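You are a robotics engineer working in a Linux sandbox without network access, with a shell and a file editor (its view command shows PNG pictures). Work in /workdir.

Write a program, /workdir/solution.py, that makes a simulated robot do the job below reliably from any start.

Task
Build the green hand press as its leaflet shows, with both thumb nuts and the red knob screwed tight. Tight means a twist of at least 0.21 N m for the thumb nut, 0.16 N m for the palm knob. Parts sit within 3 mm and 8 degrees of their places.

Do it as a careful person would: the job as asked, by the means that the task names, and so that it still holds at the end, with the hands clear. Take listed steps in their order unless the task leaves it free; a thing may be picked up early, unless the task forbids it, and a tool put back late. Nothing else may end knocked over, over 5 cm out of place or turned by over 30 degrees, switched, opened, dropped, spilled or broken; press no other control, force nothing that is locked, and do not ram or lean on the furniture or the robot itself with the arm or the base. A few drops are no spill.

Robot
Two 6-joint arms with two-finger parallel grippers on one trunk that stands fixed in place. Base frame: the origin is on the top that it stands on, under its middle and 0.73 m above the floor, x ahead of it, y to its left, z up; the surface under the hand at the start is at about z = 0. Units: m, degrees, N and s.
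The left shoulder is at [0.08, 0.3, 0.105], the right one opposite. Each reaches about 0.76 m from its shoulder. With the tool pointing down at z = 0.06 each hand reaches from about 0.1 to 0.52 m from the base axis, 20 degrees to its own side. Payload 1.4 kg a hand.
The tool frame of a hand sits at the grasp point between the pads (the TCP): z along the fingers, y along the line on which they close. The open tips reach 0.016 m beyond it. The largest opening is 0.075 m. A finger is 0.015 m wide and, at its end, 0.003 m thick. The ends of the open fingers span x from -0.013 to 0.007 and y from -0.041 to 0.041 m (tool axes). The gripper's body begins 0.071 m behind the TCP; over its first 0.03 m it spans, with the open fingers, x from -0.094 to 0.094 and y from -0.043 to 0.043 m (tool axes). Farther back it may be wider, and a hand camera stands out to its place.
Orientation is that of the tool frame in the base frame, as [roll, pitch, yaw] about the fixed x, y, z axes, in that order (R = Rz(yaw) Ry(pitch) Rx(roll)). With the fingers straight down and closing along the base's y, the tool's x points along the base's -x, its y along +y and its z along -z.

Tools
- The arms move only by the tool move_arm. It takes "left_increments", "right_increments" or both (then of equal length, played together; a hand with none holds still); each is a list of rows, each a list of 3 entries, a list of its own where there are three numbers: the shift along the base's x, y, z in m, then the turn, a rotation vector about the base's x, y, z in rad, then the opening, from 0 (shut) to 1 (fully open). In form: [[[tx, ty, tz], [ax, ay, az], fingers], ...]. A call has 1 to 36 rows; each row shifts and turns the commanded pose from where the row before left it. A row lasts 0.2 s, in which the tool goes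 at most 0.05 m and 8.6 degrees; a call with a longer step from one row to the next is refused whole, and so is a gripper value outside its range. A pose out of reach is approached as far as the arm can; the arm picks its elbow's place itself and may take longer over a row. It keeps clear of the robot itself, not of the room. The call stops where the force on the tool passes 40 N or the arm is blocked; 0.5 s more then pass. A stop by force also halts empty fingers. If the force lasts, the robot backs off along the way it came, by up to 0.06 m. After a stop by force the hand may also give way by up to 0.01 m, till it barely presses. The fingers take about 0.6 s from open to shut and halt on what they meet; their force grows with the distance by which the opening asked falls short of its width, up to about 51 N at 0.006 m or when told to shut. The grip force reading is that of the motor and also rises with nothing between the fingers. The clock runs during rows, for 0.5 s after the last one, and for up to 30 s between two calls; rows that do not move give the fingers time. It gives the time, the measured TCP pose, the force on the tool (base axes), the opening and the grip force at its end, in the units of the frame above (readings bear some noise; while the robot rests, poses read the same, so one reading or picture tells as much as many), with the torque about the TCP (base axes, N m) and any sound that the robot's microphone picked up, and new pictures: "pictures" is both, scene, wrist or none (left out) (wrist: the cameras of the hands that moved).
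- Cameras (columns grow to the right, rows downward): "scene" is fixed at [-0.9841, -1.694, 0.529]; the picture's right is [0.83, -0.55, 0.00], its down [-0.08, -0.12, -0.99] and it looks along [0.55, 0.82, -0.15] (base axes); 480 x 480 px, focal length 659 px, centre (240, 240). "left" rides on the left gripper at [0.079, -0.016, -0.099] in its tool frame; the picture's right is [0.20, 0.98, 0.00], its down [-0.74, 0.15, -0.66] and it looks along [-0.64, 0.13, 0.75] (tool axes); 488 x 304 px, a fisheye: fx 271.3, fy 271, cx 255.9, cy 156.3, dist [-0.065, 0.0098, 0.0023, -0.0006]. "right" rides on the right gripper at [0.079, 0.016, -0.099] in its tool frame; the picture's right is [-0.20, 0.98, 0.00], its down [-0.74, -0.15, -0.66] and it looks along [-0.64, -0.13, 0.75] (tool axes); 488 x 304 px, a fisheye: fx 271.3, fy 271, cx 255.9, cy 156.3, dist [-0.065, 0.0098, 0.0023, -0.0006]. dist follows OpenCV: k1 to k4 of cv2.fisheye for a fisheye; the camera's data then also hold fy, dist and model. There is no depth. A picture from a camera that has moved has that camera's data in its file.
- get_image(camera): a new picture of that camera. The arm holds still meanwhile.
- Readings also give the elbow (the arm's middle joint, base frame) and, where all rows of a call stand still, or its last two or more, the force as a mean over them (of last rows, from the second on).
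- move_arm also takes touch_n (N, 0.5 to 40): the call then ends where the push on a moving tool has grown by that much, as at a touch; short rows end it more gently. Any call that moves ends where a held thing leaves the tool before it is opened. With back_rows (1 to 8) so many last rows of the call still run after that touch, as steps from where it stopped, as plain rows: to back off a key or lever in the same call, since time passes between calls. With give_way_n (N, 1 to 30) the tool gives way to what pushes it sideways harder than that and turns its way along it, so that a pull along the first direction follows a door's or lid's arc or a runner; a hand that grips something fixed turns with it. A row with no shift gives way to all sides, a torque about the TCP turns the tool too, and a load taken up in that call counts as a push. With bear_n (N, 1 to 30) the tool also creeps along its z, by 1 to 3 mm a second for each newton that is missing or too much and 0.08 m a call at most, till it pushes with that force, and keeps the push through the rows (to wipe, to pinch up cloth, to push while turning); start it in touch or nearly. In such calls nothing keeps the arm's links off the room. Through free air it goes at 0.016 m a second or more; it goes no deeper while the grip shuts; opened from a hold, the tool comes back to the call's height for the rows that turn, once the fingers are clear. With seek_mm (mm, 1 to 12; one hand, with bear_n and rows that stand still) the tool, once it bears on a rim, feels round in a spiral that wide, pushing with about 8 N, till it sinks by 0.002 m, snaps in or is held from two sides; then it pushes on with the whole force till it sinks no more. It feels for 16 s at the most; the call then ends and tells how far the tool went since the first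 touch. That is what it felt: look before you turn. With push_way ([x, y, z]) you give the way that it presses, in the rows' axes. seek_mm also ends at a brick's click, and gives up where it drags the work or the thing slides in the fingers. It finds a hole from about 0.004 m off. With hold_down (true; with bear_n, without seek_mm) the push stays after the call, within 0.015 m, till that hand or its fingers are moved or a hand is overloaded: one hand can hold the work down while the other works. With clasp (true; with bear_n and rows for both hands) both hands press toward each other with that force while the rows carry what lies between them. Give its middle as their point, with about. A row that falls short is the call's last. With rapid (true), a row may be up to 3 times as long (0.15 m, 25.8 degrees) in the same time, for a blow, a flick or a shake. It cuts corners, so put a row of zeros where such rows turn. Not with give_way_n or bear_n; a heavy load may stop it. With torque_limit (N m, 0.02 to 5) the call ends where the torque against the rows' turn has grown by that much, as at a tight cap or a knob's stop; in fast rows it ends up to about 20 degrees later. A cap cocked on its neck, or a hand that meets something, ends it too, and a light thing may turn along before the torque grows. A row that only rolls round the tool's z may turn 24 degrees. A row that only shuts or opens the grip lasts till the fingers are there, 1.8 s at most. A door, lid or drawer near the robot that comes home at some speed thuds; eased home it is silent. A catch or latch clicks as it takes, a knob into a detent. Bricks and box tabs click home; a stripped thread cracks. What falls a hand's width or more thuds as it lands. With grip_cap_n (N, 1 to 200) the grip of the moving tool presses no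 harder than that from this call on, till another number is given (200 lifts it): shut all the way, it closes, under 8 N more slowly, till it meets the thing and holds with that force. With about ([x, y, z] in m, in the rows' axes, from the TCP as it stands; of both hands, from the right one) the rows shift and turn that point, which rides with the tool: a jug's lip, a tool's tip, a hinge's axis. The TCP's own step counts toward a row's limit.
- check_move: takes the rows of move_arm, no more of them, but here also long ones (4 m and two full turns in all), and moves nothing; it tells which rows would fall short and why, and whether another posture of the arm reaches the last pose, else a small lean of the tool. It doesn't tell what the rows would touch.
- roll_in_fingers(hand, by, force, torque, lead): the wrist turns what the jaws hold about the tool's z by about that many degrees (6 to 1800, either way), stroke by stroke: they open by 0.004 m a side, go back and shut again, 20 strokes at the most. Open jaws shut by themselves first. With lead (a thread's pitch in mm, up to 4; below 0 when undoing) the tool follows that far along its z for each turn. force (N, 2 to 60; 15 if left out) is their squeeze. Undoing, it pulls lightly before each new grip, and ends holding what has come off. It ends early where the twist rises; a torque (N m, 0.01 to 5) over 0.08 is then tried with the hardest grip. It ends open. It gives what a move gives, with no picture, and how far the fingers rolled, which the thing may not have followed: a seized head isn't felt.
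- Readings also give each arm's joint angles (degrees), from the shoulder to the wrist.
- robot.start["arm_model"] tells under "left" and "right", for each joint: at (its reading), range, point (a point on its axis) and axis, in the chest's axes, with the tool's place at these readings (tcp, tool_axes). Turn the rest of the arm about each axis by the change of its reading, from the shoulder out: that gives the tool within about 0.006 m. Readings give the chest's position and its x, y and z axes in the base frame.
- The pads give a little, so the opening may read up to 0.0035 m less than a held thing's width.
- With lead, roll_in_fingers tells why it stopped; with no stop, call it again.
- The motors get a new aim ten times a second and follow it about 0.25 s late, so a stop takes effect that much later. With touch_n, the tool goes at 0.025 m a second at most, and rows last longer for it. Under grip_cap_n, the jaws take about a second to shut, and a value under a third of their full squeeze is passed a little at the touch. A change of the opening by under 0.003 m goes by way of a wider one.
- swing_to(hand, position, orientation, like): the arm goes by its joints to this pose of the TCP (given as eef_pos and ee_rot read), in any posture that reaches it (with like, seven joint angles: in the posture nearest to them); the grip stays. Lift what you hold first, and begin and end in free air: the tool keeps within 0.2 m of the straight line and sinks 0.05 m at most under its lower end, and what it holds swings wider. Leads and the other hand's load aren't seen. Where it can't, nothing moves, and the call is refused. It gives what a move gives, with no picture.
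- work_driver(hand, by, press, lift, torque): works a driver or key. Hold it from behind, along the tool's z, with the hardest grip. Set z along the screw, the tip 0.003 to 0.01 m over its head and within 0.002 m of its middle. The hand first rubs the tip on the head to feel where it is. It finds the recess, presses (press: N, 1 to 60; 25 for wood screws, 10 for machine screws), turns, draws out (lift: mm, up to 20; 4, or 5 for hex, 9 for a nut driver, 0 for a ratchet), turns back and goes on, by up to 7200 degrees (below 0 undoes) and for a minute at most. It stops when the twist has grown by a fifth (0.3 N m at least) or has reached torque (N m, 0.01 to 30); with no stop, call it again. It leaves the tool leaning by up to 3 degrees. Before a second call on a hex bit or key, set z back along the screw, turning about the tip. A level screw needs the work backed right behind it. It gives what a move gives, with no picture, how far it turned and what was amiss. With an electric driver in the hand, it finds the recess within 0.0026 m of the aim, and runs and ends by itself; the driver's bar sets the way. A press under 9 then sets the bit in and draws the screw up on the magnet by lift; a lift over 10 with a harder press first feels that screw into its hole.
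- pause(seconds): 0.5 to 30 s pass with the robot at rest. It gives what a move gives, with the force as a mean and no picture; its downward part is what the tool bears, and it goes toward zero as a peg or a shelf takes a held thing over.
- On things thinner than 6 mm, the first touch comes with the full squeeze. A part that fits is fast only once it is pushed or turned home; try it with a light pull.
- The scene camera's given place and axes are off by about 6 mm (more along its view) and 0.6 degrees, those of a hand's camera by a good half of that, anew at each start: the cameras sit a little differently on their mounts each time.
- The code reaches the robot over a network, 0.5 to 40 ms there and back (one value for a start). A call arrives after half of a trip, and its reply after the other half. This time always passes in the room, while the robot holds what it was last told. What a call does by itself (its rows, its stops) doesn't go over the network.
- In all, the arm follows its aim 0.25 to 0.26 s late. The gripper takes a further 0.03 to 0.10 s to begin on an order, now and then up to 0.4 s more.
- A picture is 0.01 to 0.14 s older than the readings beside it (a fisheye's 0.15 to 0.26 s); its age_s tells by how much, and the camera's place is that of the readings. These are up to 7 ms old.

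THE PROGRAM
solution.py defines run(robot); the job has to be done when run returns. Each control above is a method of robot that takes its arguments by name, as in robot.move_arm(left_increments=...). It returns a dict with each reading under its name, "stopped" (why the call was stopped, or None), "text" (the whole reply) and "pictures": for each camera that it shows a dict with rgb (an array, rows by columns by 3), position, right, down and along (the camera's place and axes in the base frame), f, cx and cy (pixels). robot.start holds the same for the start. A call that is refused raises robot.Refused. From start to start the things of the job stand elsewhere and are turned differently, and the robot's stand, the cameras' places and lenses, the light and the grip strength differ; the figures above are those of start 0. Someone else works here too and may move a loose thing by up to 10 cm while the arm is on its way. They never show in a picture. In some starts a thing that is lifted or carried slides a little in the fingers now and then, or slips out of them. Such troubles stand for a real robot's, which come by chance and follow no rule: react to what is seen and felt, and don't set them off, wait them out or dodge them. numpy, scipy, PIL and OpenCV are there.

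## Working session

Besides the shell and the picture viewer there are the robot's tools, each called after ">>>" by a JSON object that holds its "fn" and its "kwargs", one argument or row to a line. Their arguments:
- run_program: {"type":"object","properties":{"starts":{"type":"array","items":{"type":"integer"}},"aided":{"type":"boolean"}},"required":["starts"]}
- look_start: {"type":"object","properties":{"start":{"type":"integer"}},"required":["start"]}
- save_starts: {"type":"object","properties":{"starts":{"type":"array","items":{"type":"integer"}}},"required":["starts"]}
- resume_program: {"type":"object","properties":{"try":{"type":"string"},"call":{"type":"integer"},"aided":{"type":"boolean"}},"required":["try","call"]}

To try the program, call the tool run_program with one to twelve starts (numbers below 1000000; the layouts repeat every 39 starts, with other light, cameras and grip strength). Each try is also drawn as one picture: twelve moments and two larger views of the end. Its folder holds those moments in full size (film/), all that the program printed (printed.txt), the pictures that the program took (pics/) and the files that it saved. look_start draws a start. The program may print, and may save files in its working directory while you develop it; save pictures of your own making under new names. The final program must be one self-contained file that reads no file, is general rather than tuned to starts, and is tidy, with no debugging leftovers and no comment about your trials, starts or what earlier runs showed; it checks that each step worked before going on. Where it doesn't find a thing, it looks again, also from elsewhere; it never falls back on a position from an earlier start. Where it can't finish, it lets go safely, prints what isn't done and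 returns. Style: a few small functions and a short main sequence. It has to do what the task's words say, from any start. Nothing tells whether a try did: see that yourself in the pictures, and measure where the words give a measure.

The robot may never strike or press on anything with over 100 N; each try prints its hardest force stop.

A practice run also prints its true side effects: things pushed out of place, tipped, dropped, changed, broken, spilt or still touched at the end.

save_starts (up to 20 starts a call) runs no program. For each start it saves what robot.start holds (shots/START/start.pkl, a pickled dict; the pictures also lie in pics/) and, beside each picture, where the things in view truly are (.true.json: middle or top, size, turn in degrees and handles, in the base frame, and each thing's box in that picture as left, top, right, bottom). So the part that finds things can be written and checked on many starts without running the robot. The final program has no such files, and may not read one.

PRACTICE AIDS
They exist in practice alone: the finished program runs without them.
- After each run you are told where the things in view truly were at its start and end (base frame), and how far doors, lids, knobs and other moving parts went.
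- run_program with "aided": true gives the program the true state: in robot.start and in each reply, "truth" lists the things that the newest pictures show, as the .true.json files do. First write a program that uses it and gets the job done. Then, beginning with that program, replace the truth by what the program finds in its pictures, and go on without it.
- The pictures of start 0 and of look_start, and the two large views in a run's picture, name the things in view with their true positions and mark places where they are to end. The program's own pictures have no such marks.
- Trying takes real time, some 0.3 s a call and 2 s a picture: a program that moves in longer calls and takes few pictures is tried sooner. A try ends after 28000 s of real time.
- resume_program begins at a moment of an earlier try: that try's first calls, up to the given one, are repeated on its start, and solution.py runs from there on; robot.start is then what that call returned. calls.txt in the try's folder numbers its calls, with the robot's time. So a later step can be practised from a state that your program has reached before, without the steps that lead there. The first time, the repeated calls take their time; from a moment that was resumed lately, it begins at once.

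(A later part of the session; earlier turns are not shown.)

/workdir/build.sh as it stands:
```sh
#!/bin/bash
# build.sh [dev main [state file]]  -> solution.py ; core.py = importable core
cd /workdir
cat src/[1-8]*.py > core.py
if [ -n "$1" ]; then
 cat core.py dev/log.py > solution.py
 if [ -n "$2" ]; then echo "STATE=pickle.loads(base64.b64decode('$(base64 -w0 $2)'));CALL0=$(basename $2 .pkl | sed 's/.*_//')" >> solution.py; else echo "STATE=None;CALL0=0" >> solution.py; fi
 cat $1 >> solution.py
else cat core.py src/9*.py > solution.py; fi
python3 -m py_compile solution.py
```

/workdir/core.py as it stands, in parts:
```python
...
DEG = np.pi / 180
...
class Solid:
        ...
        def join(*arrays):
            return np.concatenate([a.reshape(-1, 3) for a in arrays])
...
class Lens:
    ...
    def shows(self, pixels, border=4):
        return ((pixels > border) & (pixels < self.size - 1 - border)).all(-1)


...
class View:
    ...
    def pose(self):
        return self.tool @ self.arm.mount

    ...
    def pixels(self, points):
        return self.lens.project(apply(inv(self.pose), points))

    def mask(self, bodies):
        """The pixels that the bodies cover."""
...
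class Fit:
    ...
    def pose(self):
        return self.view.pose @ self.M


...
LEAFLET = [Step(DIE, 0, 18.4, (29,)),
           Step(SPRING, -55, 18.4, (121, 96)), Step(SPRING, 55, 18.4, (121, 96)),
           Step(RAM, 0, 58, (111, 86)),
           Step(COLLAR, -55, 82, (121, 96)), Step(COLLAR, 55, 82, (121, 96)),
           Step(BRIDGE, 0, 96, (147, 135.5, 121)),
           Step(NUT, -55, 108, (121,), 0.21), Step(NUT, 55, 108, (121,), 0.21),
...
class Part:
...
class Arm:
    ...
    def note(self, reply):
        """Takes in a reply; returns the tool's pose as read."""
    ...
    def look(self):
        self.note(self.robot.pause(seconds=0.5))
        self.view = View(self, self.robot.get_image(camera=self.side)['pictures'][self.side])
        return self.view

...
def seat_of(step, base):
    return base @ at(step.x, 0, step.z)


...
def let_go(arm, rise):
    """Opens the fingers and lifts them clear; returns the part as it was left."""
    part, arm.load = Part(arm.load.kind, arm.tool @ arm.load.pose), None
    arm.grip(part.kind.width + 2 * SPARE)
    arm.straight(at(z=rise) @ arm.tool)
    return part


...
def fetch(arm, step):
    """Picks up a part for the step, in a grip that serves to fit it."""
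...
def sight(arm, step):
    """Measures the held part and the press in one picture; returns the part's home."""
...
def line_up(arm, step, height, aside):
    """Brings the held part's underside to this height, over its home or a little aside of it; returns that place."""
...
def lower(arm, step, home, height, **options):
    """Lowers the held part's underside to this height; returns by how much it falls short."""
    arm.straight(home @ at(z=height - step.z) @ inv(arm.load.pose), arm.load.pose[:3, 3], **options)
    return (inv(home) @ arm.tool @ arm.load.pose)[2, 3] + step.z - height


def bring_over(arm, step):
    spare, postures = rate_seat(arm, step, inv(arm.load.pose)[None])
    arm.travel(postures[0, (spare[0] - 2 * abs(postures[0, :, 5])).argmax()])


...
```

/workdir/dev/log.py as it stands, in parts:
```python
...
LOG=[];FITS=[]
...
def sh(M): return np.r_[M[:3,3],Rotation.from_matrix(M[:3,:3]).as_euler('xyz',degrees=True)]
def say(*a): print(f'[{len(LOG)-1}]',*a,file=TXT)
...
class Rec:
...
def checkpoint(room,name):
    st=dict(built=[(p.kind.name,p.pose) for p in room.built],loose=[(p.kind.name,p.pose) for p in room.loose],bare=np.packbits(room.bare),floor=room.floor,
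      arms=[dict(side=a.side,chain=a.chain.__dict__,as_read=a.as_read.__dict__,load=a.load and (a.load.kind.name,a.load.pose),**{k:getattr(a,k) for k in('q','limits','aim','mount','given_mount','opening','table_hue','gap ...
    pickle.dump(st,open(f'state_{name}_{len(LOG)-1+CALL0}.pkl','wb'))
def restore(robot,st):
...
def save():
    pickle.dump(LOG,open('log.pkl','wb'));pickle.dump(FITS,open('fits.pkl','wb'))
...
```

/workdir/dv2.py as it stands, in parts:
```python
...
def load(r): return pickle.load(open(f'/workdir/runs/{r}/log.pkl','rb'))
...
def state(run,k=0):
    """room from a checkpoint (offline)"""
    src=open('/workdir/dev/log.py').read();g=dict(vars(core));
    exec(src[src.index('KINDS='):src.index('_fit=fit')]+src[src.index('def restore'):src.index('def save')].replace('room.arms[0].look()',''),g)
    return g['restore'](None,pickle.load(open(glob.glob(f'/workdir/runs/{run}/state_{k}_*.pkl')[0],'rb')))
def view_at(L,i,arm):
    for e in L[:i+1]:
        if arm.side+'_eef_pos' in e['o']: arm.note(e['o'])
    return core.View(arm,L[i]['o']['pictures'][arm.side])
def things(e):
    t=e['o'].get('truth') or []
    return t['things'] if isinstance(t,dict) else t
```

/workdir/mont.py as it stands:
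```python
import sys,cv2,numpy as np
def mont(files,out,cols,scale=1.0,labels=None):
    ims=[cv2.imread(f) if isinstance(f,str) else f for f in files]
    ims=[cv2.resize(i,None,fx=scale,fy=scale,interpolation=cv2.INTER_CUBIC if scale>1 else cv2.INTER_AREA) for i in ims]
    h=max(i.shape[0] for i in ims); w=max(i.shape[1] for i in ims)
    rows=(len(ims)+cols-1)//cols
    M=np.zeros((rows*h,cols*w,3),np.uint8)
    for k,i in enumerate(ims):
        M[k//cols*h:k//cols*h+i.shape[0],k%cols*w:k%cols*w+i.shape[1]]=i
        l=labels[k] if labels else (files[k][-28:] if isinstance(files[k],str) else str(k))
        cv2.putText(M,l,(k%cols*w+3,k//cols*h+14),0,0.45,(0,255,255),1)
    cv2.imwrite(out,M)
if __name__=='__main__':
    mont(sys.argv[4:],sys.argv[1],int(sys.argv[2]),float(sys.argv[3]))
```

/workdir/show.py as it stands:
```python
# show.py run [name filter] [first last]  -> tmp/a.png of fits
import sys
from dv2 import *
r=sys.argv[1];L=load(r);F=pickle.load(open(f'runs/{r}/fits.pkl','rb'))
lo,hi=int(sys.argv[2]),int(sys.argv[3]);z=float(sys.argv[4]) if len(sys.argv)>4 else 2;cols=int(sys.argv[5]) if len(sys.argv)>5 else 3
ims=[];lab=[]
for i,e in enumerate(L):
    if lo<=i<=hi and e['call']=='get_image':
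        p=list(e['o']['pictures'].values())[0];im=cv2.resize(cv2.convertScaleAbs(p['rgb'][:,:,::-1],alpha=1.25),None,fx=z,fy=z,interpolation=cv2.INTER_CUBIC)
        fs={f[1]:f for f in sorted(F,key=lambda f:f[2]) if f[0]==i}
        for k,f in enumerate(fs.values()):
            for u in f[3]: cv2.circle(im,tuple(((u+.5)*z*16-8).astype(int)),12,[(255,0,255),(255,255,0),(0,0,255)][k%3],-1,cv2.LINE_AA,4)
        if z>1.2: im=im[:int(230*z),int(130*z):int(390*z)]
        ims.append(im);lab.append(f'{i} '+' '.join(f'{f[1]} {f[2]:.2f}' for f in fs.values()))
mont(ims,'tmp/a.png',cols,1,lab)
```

```bash
cd /workdir; cut -c1-170 runs/018_start3/dev.txt | grep -v "fit base\|settle"; ls runs/018_start3/*.pkl
```

```text
[2]  -> choose_grip [457.5 292.5] merit 11.9 pitch 5 at [-0.48  1.8  43.87] q [-2.3  37.56 51.08 87.6   0.77 -8.61] direct True
[2] pick ram
[6]   fit ram q0.88 n273 moved [-0.04  1.03 -1.35 -0.08 -0.19  1.64]
[17]   fit ram q0.78 n386 moved [ 0.14 -0.33 -1.15 -1.19 -0.28  0.22]
[17]  -> sight off [ -0.75  -2.48 120.83  -1.73  -0.39  -0.45] in hand [   2.04    0.11   44.73 -176.45   -0.86  104.65] gap 11.2 F [-1.9  0.6 -4.1]
[22]   fit ram q0.80 n385 moved [-0.   -0.02 -0.02 -0.05  0.02  0.02]
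[22]  -> sight off [  1.3   -0.68 113.54  -0.21   0.22   0.14] in hand [   2.02    0.1    44.75 -176.5    -0.88  104.63] gap 11.2 F [ 0.3 -0.7 -2.5]
[26]   fit ram q0.78 n385 moved [-0.    0.01  0.    0.    0.03  0.02]
[26]  -> sight off [ -0.31  -0.05 113.66  -0.02  -0.01   0.12] in hand [   2.02    0.1    44.74 -176.5    -0.91  104.61] gap 11.2 F [ 1.6  0.  -1.6]
[27]  -> lower to 107 short -0.3 [-0.29  0.35 48.67 -0.02 -0.01  0.12] F [ 0.9 -0.6 -2.6]
[28]  -> lower to 103 short -0.5 [-0.59  0.46 44.47 -0.02 -0.01  0.02] F [ 1.4 -1.  -2.2]
[30]   fit ram q0.80 n385 moved [-0.01  0.   -0.03  0.04 -0.    0.01]
[30]  -> sight off [  0.1    0.18 102.25   0.04   0.1    0.07] in hand [   2.03    0.09   44.77 -176.46   -0.91  104.6 ] gap 11.2 F [ 1.3  0.  -2.2]
[35]   fit ram q0.82 n368 moved [ 0.01  0.04  0.09 -0.05 -0.07  0.07]
[35]  -> sight off [-1.11  0.39 88.65 -0.23 -0.1   0.01] in hand [   2.06    0.1    44.68 -176.51   -0.84  104.54] gap 11.2 F [ 1.1 -0.9 -1.8]
[38]   fit ram q0.81 n372 moved [-0.02 -0.01 -0.04  0.03  0.    0.01]
[38]  -> sight off [-0.47  0.08 89.98  0.08 -0.09  0.14] in hand [   2.06    0.08   44.72 -176.48   -0.84  104.53] gap 11.2 F [ 0.9  0.8 -1.9]
[39]  -> lower to 82 short -1.3 [-0.67  0.84 22.67  0.18 -0.07  0.14] F [ 1.4 -1.  -2.7]
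[40]  -> lower to 78 short -1.4 [-0.45  0.72 18.57  0.18 -0.07  0.14] F [ 1.4  0.2 -2. ]
[41]  -> lower to 55 short 3.3 [ 0.46  0.7   0.31 -0.03 -0.    0.14] F [ 1.5 -1.   8. ]
[43]   fit ram q0.79 n330 moved [ 0.28 -0.06  0.08 -0.17 -0.4   0.22]
[43]  -> sight off [ 0.4   0.17 58.86 -0.27 -0.51  0.33] in hand [   1.93    0.33   44.64 -176.65   -0.43  104.33] gap 11.2 F [ 1.8 -2.4  7.8]
[43] let_go
[45]  -> choose_grip [280.  167.5] merit 6.2 pitch 0 at [ 0.  1. 18.] q [-38.78   6.01 113.5   61.86   1.   -57.14] direct True
[45]  -> choose_grip [157.5 192.5] merit 6.2 pitch 0 at [-0.94  0.34 18.  ] q [-41.68 -15.71 133.41  63.68   1.    15.75] direct True
[45] pick collar
[51]   fit collar q0.93 n63 moved [-1.53  1.09  0.2   0.01  0.01 -0.  ]
[64]   fit collar q0.63 n65 moved [ 0.18 -0.09  0.54  0.04  0.51  0.  ]
[64]  -> sight off [ -0.92  -2.35 134.06  -1.28   0.61  -0.09] in hand [ -1.54   0.23  16.73 179.9   -0.1   90.1 ] gap 22.7 F [-1.4  1.  -1.1]
[70]   fit collar q0.63 n64 moved [ 0.01 -0.09 -0.11  0.07  0.03  0.  ]
[70]  -> sight off [  1.14  -0.36 123.87  -0.     0.13  -0.07] in hand [ -1.63   0.24  16.84 179.96  -0.13  90.1 ] gap 22.7 F [-0.6  0.5  0.8]
[76]   fit collar q0.67 n65 moved [-0.05 -0.07 -0.17  0.07  1.08  0.  ]
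[76]  -> sight off [ -0.29  -0.69 125.02   0.1    1.02  -0.05] in hand [  -1.71    0.19   17.01 -179.97   -1.21   90.1 ] gap 22.7 F [ 1.  -0.1 -0.4]
[77]  -> lower to 117 short -0.4 [-0.84  0.25 34.6   0.33  0.3  -0.45] F [ 1.9 -0.5  0.2]
[78]  -> lower to 113 short -0.4 [-0.44 -0.51 30.61  0.23  0.31 -0.35] F [ 1.3 -0.4  0.2]
[80]   fit collar q0.69 n64 moved [-0.08 -0.06  0.02  0.18  0.05 -0.  ]
[80]  -> sight off [ -0.16  -0.48 112.24   0.43   0.43  -0.04] in hand [  -1.77    0.11   16.99 -179.79   -1.26   90.1 ] gap 22.7 F [ 1.3 -1.5  1. ]
[86]   fit collar q0.71 n48 moved [-0.07  0.01 -0.    0.12  0.25 -0.  ]
[86]  -> sight off [-0.    0.09 99.6   0.02  0.02 -0.01] in hand [  -1.76    0.04   16.99 -179.67   -1.51   90.1 ] gap 22.7 F [ 1.4 -1.2  0.2]
[87]  -> lower to 92 short 0.7 [-0.41 -0.51 10.71 -0.08  0.03 -0.11] F [ 0.1 -0.9  1.6]
[88]  -> lower to 88 short -1.0 [0.62 0.33 4.99 0.12 0.01 0.09] F [0.7 0.2 0.4]
[89]  -> lower to 79 short 2.7 [-0.58  0.56 -0.26 -0.17  0.04 -0.11] F [ 3.4 -1.2 11.5]
[91]   fit collar q0.62 n29 moved [ 0.35 -0.01  0.04  0.01  0.33  0.  ]
[91]  -> sight off [ 0.19  0.3  82.69 -0.12  0.39 -0.05] in hand [  -1.78    0.39   16.96 -179.66   -1.84   90.1 ] gap 22.7 F [ 3.3 -0.9 10.8]
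[91] let_go
[93]  -> choose_grip [157.5 192.5] merit 6.2 pitch 0 at [-0.94  0.34 18.  ] q [-41.68 -15.71 133.41  63.68   1.    15.75] direct True
[93] pick collar
[97]   fit collar q0.76 n64 moved [-1.84 -1.41  0.92 -0.03  0.02 -0.  ]
[107]   fit collar q0.78 n62 moved [-0.52  0.23  0.87 -0.    2.32 -0.  ]
[107]  -> sight off [ -0.69  -4.18 136.27  -0.52   1.51  -0.04] in hand [ -0.42   0.02  17.52 179.96  -2.5  159.4 ] gap 22.7 F [-1.6 -0.2 -2.2]
[111]   fit collar q0.77 n62 moved [-0.5   0.11  0.55  0.02  0.5   0.  ]
[111]  -> sight off [ -1.36   0.64 125.24   0.16   0.52  -0.04] in hand [  0.06  -0.04  16.96 179.98  -3.   159.4 ] gap 22.7 F [-0.2  0.   0.5]
[114]   fit collar q0.74 n62 moved [-0.23  0.07  0.23  0.01  0.27 -0.  ]
[114]  -> sight off [  0.48   0.5  123.39  -0.03   0.4   -0.08] in hand [  0.29  -0.05  16.71 179.99  -3.27 159.4 ] gap 22.7 F [ 0.4 -0.5  0.8]
[115]  -> lower to 117 short -0.6 [ 0.62 -0.41 34.4  -0.03  0.18 -0.07] F [1.9 0.  1. ]
[116]  -> lower to 113 short -0.8 [ 0.15 -0.13 30.19  0.02  0.27 -0.17] F [ 1.1 -0.3  0.6]
[118]   fit collar q0.84 n62 moved [-0.21  0.09  0.3   0.02  0.11 -0.  ]
[118]  -> sight off [  0.43   0.69 112.31  -0.19   0.24  -0.08] in hand [   0.49   -0.03   16.4  -179.99   -3.38  159.4 ] gap 22.7 F [ 1.2 -0.8  0.2]
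[125]   fit collar q0.83 n48 moved [-0.05 -0.    0.    0.02 -0.01 -0.  ]
[125]  -> sight off [ 0.24 -0.78 99.71 -0.04 -0.25 -0.02] in hand [   0.54   -0.05   16.39 -179.97   -3.37  159.4 ] gap 22.7 F [1.  0.2 1. ]
[126]  -> lower to 92 short 1.3 [-0.31 -0.49 11.29  0.   -0.16 -0.02] F [ 0.1 -0.5 -0.2]
[127]  -> lower to 88 short 1.9 [-0.66 -0.58  7.89  0.   -0.16 -0.12] F [0.1 0.5 1.2]
[128]  -> lower to 79 short 4.2 [-1.48 -0.52  1.2   0.   -0.16 -0.12] F [ 1.5  0.4 13.1]
[130]   fit collar q0.72 n29 moved [ 0.15  0.12  0.12 -0.02 -0.51  0.  ]
[130]  -> sight off [-1.08 -0.19 83.93 -0.05 -0.61 -0.07] in hand [   0.43    0.11   16.28 -179.98   -2.86  159.4 ] gap 22.7 F [ 1.2 -0.3 11.7]
[130] let_go
[132]  -> choose_grip [467.5  10. ] merit 12.0 pitch 30 at [ 5.87 -0.   19.31] q [-29.98  58.99  30.97  85.69 -28.5  -84.43] direct True
[132] pick bridge
[138]   fit bridge q0.77 n190 moved [-0.03  0.59  0.02 -0.11  0.24 -1.86]
[150]   fit bridge q0.94 n193 moved [-0.07 -0.21  0.18 -0.33  0.19  0.  ]
[150]  -> sight off [  3.02  -3.12 156.15  -0.95  -0.92  -0.6 ] in hand [  5.35   0.2   21.06 179.73  30.01  -0.1 ] gap 27.7 F [-1.5  0.8 -4.1]
[156]   fit bridge q0.92 n192 moved [-0.25 -0.05 -0.13  0.08  0.1  -0.07]
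[156]  -> sight off [  0.17   0.   149.28   0.11   0.07  -0.07] in hand [  5.21   0.25  21.3  179.84  29.91  -0.02] gap 27.7 F [ 1.5  0.1 -2.2]
[157]  -> lower to 143 short -0.7 [-1.15  0.01 46.29  0.03  0.08 -0.22] F [ 1.8  0.3 -1.4]
[158]  -> lower to 139 short -0.7 [-0.74 -0.61 42.29  0.03  0.08 -0.12] F [ 1.8  0.2 -3.2]
[160]   fit bridge q0.93 n193 moved [ 0.21  0.03  0.09 -0.12 -0.09  0.06]
[160]  -> sight off [ -0.25  -0.49 138.38  -0.1   -0.    -0.05] in hand [  5.34   0.22  21.12 179.69  30.    -0.09] gap 27.7 F [ 0.4  0.7 -2.5]
[165]   fit bridge q0.92 n193 moved [-0.02 -0.01  0.   -0.05  0.02 -0.04]
[165]  -> sight off [ -0.04  -0.31 138.11  -0.04   0.13  -0.21] in hand [  5.32   0.22  21.13 179.67  29.98  -0.04] gap 27.7 F [ 0.8 -0.2 -2.6]
[166]  -> lower to 131.5 short -1.0 [-0.89 -0.45 34.54 -0.21  0.24 -0.21] F [ 1.8 -0.1 -2.5]
[167]  -> lower to 127.5 short -0.4 [-0.59  0.45 31.15 -0.21  0.24 -0.21] F [ 1.6 -0.4 -3. ]
[169]   fit bridge q0.92 n184 moved [-0.04  0.01  0.02  0.12  0.03 -0.03]
[169]  -> sight off [ -0.77   0.68 127.15  -0.09   0.26  -0.22] in hand [  5.28   0.21  21.13 179.8   29.94  -0.01] gap 27.7 F [ 0.9 -0.1 -2.3]
[172]   fit bridge q0.91 n185 moved [-0.03 -0.03 -0.03 -0.14 -0.01  0.  ]
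[172]  -> sight off [ -0.99   0.14 124.92  -0.32   0.27   0.02] in hand [  5.27   0.24  21.17 179.66  29.95  -0.01] gap 27.7 F [ 0.5 -0.3 -2.5]
[176]   fit bridge q0.87 n181 moved [-0.07 -0.01 -0.04  0.06  0.03 -0.04]
[176]  -> sight off [  0.29   0.13 123.4    0.35   0.25  -0.15] in hand [  5.23   0.25  21.25 179.75  29.92   0.04] gap 27.7 F [ 0.6  0.3 -3.7]
[177]  -> lower to 117 short -0.1 [-0.42  0.22 20.91  0.27  0.26 -0.2 ] F [ 2.  -0.6 -2.8]
[178]  -> lower to 113 short 0.3 [-0.32  0.12 17.31  0.27  0.26 -0.2 ] F [ 1.8 -0.1 -2.9]
[179]  -> lower to 93 short 2.1 [-0.44 -0.03 -0.88  0.1   0.28 -0.11] F [0.9 0.1 3.9]
[181]   fit bridge q0.87 n133 moved [ 0.1   0.06  0.15 -0.29 -0.01  0.01]
[181]  -> sight off [-2.   -0.33 95.24 -0.36  0.12  0.06] in hand [  5.24   0.19  21.07 179.46  29.94   0.03] gap 27.7 F [1.  0.  3.7]
[181] let_go
runs/018_start3/fits.pkl
runs/018_start3/log.pkl
runs/018_start3/state_4_231.pkl
runs/018_start3/state_5_279.pkl
runs/018_start3/state_6_318.pkl
runs/018_start3/state_7_369.pkl
```

View /workdir/runs/018_start3/film.png

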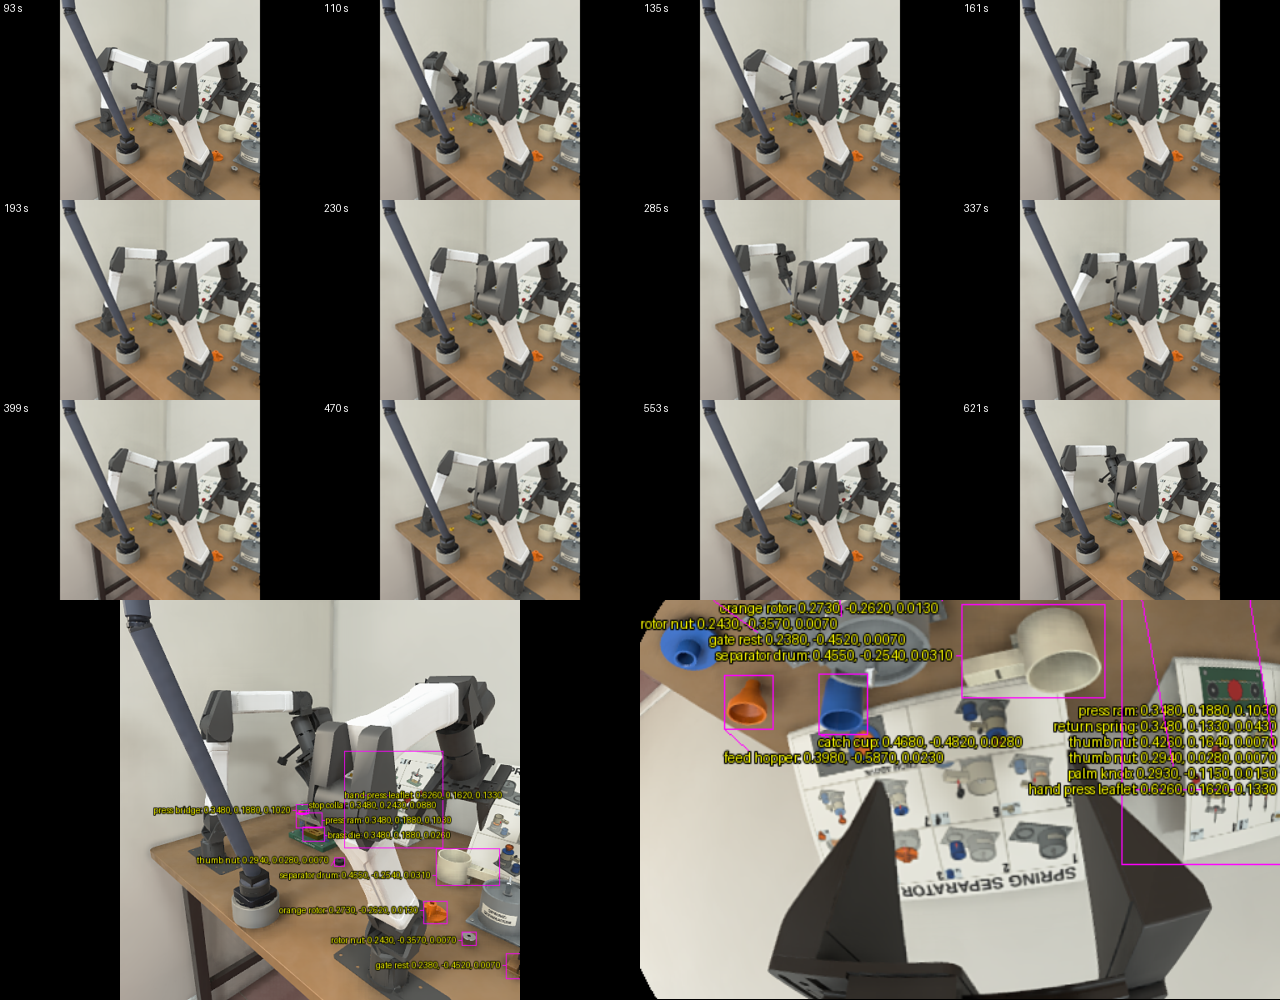

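```bash
cd /workdir
cat >> dev/log.py <<'E'
def tell(o,*names):
    say('   TEXT',' | '.join(l for l in o['text'].split('\n') if not l.startswith(('right_','right j','chest','left_elbow','truth','left_eef','left_ee_'))and len(l)<600)[:900])
    t=o.get('truth') or [];t=t['things'] if isinstance(t,dict) else t
    if names: say('   TRUE',[(x['name'],x['centre'],x['yaw'],x['tilt']) for x in t if x['name'] in names and x['centre'][2]>.05])
E
cat > dev/s1.py <<'E'

def run(robot):
    robot=Rec(robot)
    try:
        room=restore(robot,STATE);a=room.arms[0]
        for i in (7,9):
            step=LEAFLET[i];g=step.gates[0];nm=('thumb nut','palm knob')
            fetch(a,step);bring_over(a,step);home=line_up(a,step,g+3,(0,0));checkpoint(room,f'over{i}')
            for d in(3,6):
                r=lower(a,step,home,g-d,stride=2);tell(LOG[-1]['o'],*nm)
                if r>2.5: break
            sight(a,step)
            for by in(180,360,1800,1800,900):
                o=robot.roll_in_fingers(hand='left',by=by,lead=1.25,torque=.3);tell(o,*nm);a.aim=a.note(o);say(sh(inv(home)@a.tool),a.q/DEG)
                if o['stopped'] or 'tight' in o['text']: break
            a.opening=a.gap;a.look();let_go(a,40);room.built.append(Part(step.kind,seat_of(step,room.built[0].pose)));a.look()
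    except Exception: traceback.print_exc(limit=-3)
    finally: save();print(time.process_time())
E
./build.sh dev/s1.py runs/018_start3/state_7_369.pkl
```

```text
(no output)
```

>>> {"fn": "resume_program", "kwargs": {
  "try": "018_start3",
  "call": 369,
  "aided": true
}}

```text
start 3: the program ran to its end; ended at 758 s after 71 calls; force stops 0; side effects: cp knob on the floor; picture: runs/019_start3/film.png
truly, at the start (base frame, m): brass die middle [0.411, 0.416, 0.008], turned -171.0 degrees; press ram middle [0.455, 0.293, 0.045], turned -108.0 degrees; press bridge middle [0.467, 0.009, 0.006], turned 69.0 degrees; return spring middle [0.258, 0.424, 0.025], turned -34.0 degrees; stop collar middle [0.277, 0.167, 0.006], turned 154.0 degrees; return spring middle [0.247, 0.296, 0.025], turned 141.0 degrees; stop collar middle [0.157, 0.193, 0.006], turned -45.0 degrees; thumb nut middle [0.426, 0.164, 0.007], turned 12.0 degrees; thumb nut middle [0.294, 0.028, 0.007], turned -142.0 degrees; palm knob middle [0.293, -0.115, 0.015], turned 149.0 degrees; separator drum middle [0.455, -0.254, 0.031], turned -86.0 degrees; orange rotor middle [0.273, -0.262, 0.013], turned -70.0 degrees; rotor nut middle [0.243, -0.357, 0.007], turned 90.0 degrees; catch cup middle [0.468, -0.482, 0.028], turned 90.0 degrees; gate rest middle [0.238, -0.452, 0.007], turned 0.0 degrees; hand press leaflet middle [0.626, 0.162, 0.133], turned -93.0 degrees
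truly, at the end (base frame, m): brass die middle [0.348, 0.188, 0.026], turned 90.0 degrees; press ram middle [0.348, 0.188, 0.103], turned -90.0 degrees; press bridge middle [0.349, 0.188, 0.102], turned 90.0 degrees; return spring middle [0.349, 0.133, 0.043], turned 45.0 degrees; stop collar middle [0.348, 0.243, 0.088], turned -24.0 degrees; thumb nut middle [0.253, 0.135, 0.007], turned -94.0 degrees; thumb nut middle [0.294, 0.028, 0.007], turned -142.0 degrees; orange rotor middle [0.273, -0.262, 0.013], turned -70.0 degrees; rotor nut middle [0.243, -0.357, 0.007], turned 90.0 degrees; gate rest middle [0.238, -0.452, 0.007], turned 0.0 degrees; separator drum middle [0.455, -0.254, 0.031], turned -86.0 degrees; hand press leaflet middle [0.626, 0.162, 0.133], turned -93.0 degrees; catch cup middle [0.468, -0.482, 0.028], turned 90.0 degrees; feed hopper middle [0.398, -0.587, 0.023], turned 90.0 degrees; spring separator leaflet middle [0.632, -0.422, 0.133], turned -90.0 degrees
9.208405288
```

```bash
cd /workdir; cut -c1-1000 runs/019_start3/dev.txt | grep -v "fit base\|settle\|choose"; ls runs/019_start3/*.pkl; python3 show.py 019_start3 0 80 2 4
```

```text
[2] pick thumb nut
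[8]   fit thumb nut q0.49 n60 moved [ 0.24 -1.79 -0.33  0.02  0.03 -0.  ]
[20]   fit thumb nut q0.42 n64 moved [-0.96  0.05 -1.49 -0.12  2.43 -0.  ]
[20]  -> sight off [  0.76   3.01 129.95   0.8    0.92  -0.05] in hand [  -0.41    0.71   19.68  179.52   -2.26 -130.09] gap 26.6 F [-0.9  0.1 -0.5]
[26]   fit thumb nut q0.52 n65 moved [-0.24  0.13 -0.15 -0.14  2.46 -0.  ]
[26]  -> sight off [ -0.2   -0.35 123.65  -0.22   2.71  -0.02] in hand [  -0.35    0.98   19.82  179.38   -4.72 -130.06] gap 26.6 F [ 2.1 -1.3 -0.4]
[27]  -> lower to 118 short 1.6 [-1.55  0.07 11.58 -0.18  0.66  0.52] F [ 2.  -0.1  3.4]
[27]    TEXT clock: 672.5 | left_force: [2.0, -0.1, 3.4] | left_wrist_torque: [0.04, 0.01, 0.03] | left_finger_gap: 0.0266 | left_finger_force: 56.0 | left_joint angles: [28.2, 21.8, 0.0, 75.0, 81.2, 88.6, 3.0] | left joints allow a turn about the tool's z of: [120.0, -120.0]
[27]    TRUE [('thumb nut', [0.346, 0.132, 0.128], -58.0, 4)]
[28]  -> lower to 115 short 3.9 [-1.39 -0.01 10.94 -0.04  0.37  0.51] F [ 1.1 -1.8  9.3]
[28]    TEXT clock: 673.9 | left_force: [1.1, -1.8, 9.3] | left_wrist_torque: [0.05, -0.04, -0.02] | left_finger_gap: 0.0266 | left_finger_force: 56.0 | left_joint angles: [28.2, 21.4, 0.0, 75.6, 80.6, 88.6, 3.0] | left joints allow a turn about the tool's z of: [120.0, -120.0]
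[28]    TRUE [('thumb nut', [0.346, 0.132, 0.128], -58.0, 4)]
[30]   fit thumb nut q0.47 n65 moved [-0.27  0.09  0.07 -0.11  1.06 -0.  ]
[30]  -> sight off [ -0.68  -1.06 119.68  -0.16   1.46  -0.01] in hand [  -0.25    1.24   19.72  179.27   -5.78 -130.05] gap 26.6 F [1.4 0.  8.5]
[31]    stopped: roll_in_fingers the grip shut on nothing
[31]    TEXT clock: 698.0 | left_force: [-0.4, 0.2, 0.1] | left_mean force: [-1.05, 0.5, 0.14] | left_wrist_torque: [0.01, 0.1, 0.0] | left_finger_gap: 0.0073 | left_finger_force: 36.9 | left_joint angles: [21.0, 14.1, 0.0, 87.2, 78.4, 88.1, 77.5] | fingers rolled: 100.0 | strokes: 2 | stopped: the grip shut on nothing
[31]    TRUE []
[31] [  -3.79    5.02   26.86 -178.     -2.64  -47.87] [-20.94  14.07  87.25  78.3   -1.93  77.46]
[33] let_go
[37] pick knob
[41]   fit knob q0.83 n52 moved [-0.11  0.41  0.57  0.01 -0.   -0.  ]
[44]   fit knob q0.81 n52 moved [ 0.24  0.17  0.6   0.01 -0.02  0.  ]
[55]   fit knob q0.68 n63 moved [-0.98 -0.31  1.28  0.25 -0.77 -0.  ]
[55]  -> sight off [  2.65  -0.27 157.39  -1.24  -3.13  -0.04] in hand [   0.43    0.53   18.48 -179.75    0.95 -129.88] gap 38.4 F [-1.9  0.5 -1.5]
[59]   fit knob q0.67 n63 moved [-0.13 -0.17  0.26  0.09  0.33  0.  ]
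[59]  -> sight off [  0.23  -0.29 149.75  -0.39  -0.18  -0.09] in hand [   0.65    0.53   18.23 -179.66    0.63 -129.88] gap 38.4 F [-1.3  0.8 -0.8]
[60]  -> lower to 144 short 0.2 [-2.39  1.07  8.23  0.04  0.38 -0.19] F [ 1.5 -0.6  1. ]
[60]    TEXT clock: 737.4 | left_force: [1.5, -0.6, 1.0] | left_wrist_torque: [0.0, 0.01, -0.06] | left_finger_gap: 0.0384 | left_finger_force: 55.9 | left_joint angles: [13.8, 11.2, 0.0, 83.7, 87.1, 90.2, 78.6] | left joints allow a turn about the tool's z of: [40.0, -30.0]
[60]    TRUE [('palm knob', [0.346, 0.186, 0.162], 172.0, 1)]
[61]  -> lower to 141 short 2.2 [-2.44  0.96  7.24 -0.03  0.46 -0.09] F [1.2 1.5 8.6]
[61]    TEXT clock: 738.8 | left_force: [1.2, 1.5, 8.6] | left_wrist_torque: [0.06, 0.0, 0.01] | left_finger_gap: 0.0384 | left_finger_force: 56.0 | left_joint angles: [13.8, 11.1, 0.0, 84.1, 86.8, 90.1, 78.6] | left joints allow a turn about the tool's z of: [210.0, -30.0]
[61]    TRUE [('palm knob', [0.346, 0.186, 0.162], 172.0, 1)]
[63]   fit knob q0.73 n63 moved [-0.22 -0.15  0.26  0.08  0.5   0.  ]
[63]  -> sight off [ -2.88   0.34 144.71  -0.11   0.96  -0.02] in hand [   0.9     0.6    17.97 -179.58    0.12 -129.89] gap 38.4 F [0.7 0.8 8.4]
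[64]     ['heard: thud, thud']
[64]    TEXT clock: 748.2 | left_force: [1.0, -0.7, -0.4] | left_mean force: [0.23, -0.07, -0.23] | left_wrist_torque: [0.02, 0.0, 0.03] | left_finger_gap: 0.0596 | left_finger_force: 0.0 | left_joint angles: [27.2, 8.5, 0.0, 88.7, 84.9, 90.0, -87.5] | heard: thud, thud | fingers rolled: 180.0 | strokes: 2
[64]    TRUE []
[64] [  -2.14   21.85   17.57 -179.09    0.89   50.64] [-27.14   8.51  88.68  84.92   0.   -87.45]
[65]    stopped: roll_in_fingers the jaws are shut, and hold nothing
[65]    TEXT clock: 753.9 | left_force: [-1.0, 0.5, -0.8] | left_mean force: [-0.92, 0.64, -0.6] | left_wrist_torque: [0.0, -0.02, 0.02] | left_finger_gap: 0.0 | left_finger_force: 43.0 | left_joint angles: [27.3, 8.5, 0.0, 88.6, 84.8, 90.2, -87.9] | fingers rolled: 0.0 | strokes: 0 | stopped: the jaws are shut, and hold nothing
[65]    TRUE []
[65] [  -1.36   20.51   18.47 -179.41    0.81   50.03] [-27.28   8.49  88.51  84.82   0.13 -87.91]
[67] let_go
runs/019_start3/fits.pkl
runs/019_start3/log.pkl
runs/019_start3/state_over7_395.pkl
runs/019_start3/state_over9_428.pkl
```

View /workdir/tmp/a.png

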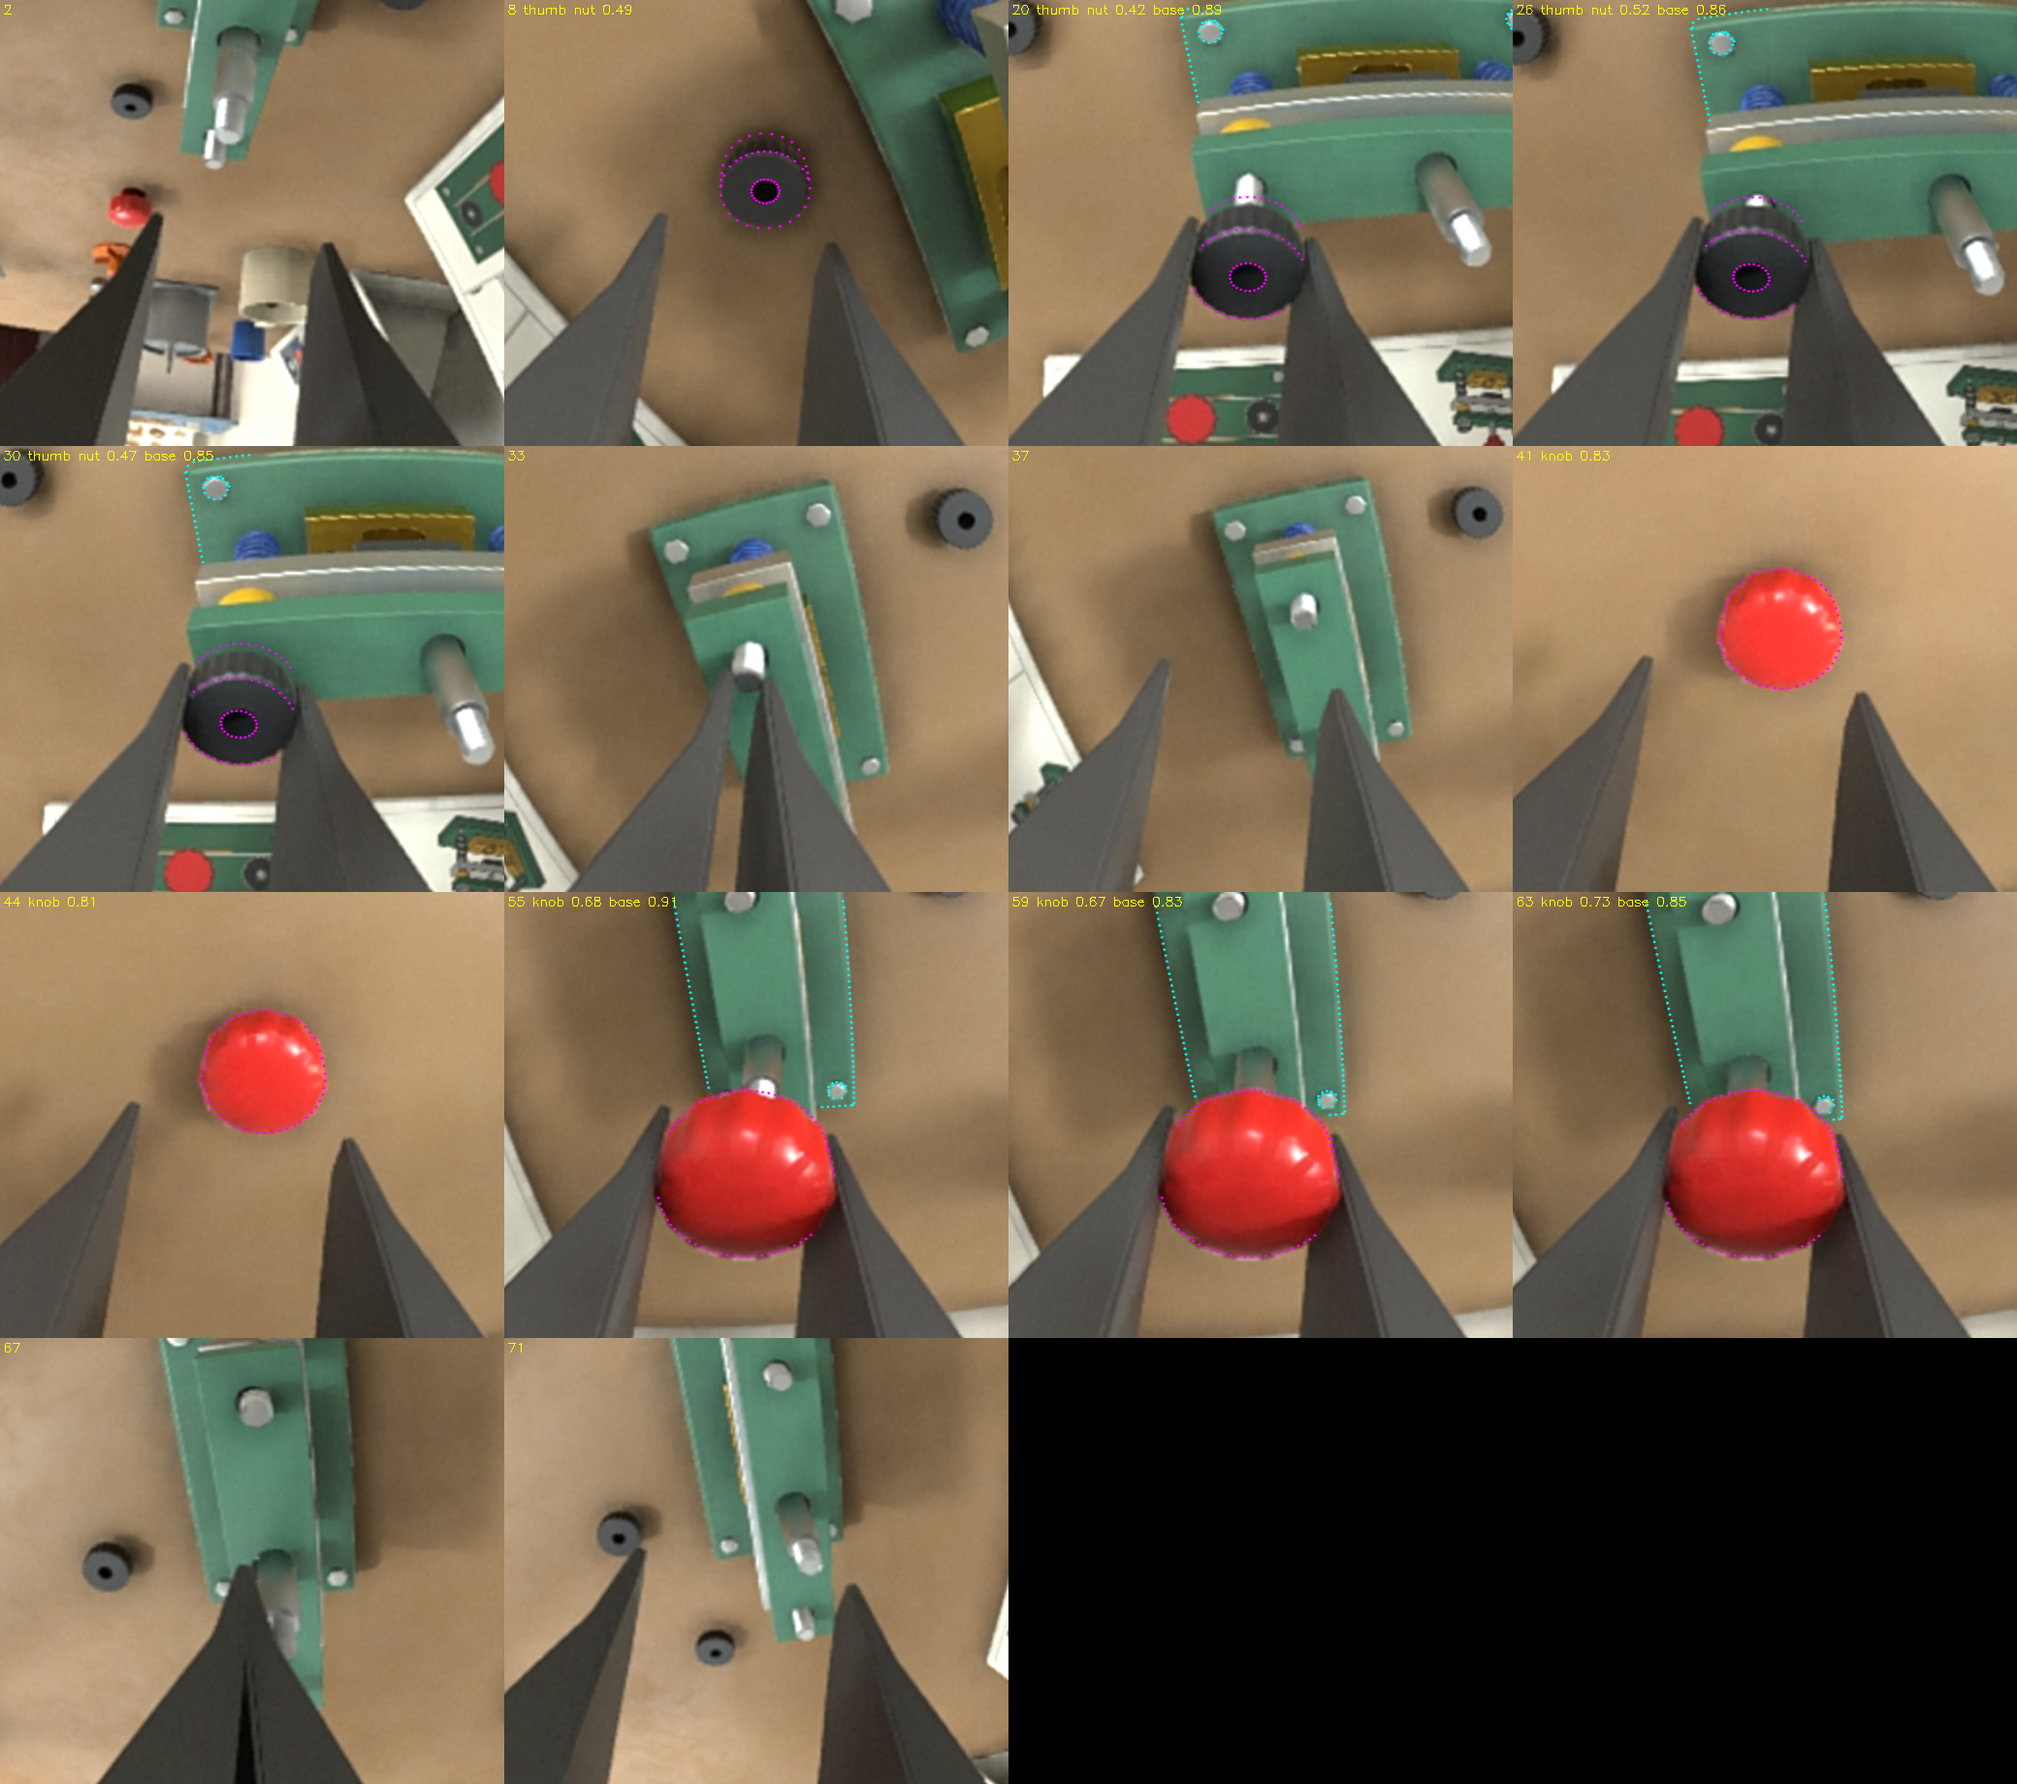

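```bash
cd /workdir; export OMP_NUM_THREADS=1; cat > t4.py <<'E'
from dv2 import *
from core import *
ims=[];lab=[]
for r,kk in(('019_start3',0),('018_start3',0),('017_start3',0),('015_start3',0)):
  L=load(r);room=state('015_start3');arm=room.arms[0]
  for i,e in enumerate(L):
    if e['call']!='get_image': continue
    v=view_at(L,i,arm)
    for t in things(e):
        if t['name'] in('thumb nut','palm knob'):
            c=np.array(t['centre'])*1000;d=v.pose[:3,3]-c;u=v.pixels(c[None])[0]
            if v.lens.shows(u,22) and not v.mask([v.hand])[int(u[1]),int(u[0])]:
                s=int(271*30/norm(d))+4;im=cv2.getRectSubPix(v.rgb,(2*s,2*s),tuple(u))
                ims.append((t['name'],d[2]/norm(d)*norm(d)**.7,cv2.resize(cv2.convertScaleAbs(im[:,:,::-1],alpha=1.8 if 'nut' in t['name'] else 1),(300,300),interpolation=cv2.INTER_CUBIC),f"{r[:3]}/{i} el{np.degrees(np.arcsin(d[2]/norm(d))):.0f} d{norm(d):.0f} t{t['tilt']}"))
o=sorted([x for x in ims if 'nut' in x[0]],key=lambda x:x[1])[:12]+sorted([x for x in ims if 'knob' in x[0]],key=lambda x:x[1])[:6]
mont([x[2] for x in o],'tmp/a.png',6,1,[x[3] for x in o])
print([t for t in things(load('019_start3')[-1]) if 'nut' in t['name']])
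E
python3 t4.py
```

```text
[{'name': 'thumb nut', 'centre': [0.253, 0.135, 0.007], 'size': [0.028, 0.028, 0.014], 'yaw': -94.0, 'tilt': 0, 'foot_top_z': [0.0, 0.014]}, {'name': 'thumb nut', 'centre': [0.294, 0.028, 0.007], 'size': [0.028, 0.028, 0.014], 'yaw': -142.0, 'tilt': 0, 'foot_top_z': [0.0, 0.014]}, {'name': 'rotor nut', 'centre': [0.243, -0.357, 0.007], 'size': [0.025, 0.025, 0.014], 'yaw': 90.0, 'tilt': 0, 'foot_top_z': [0.0, 0.014]}]
```

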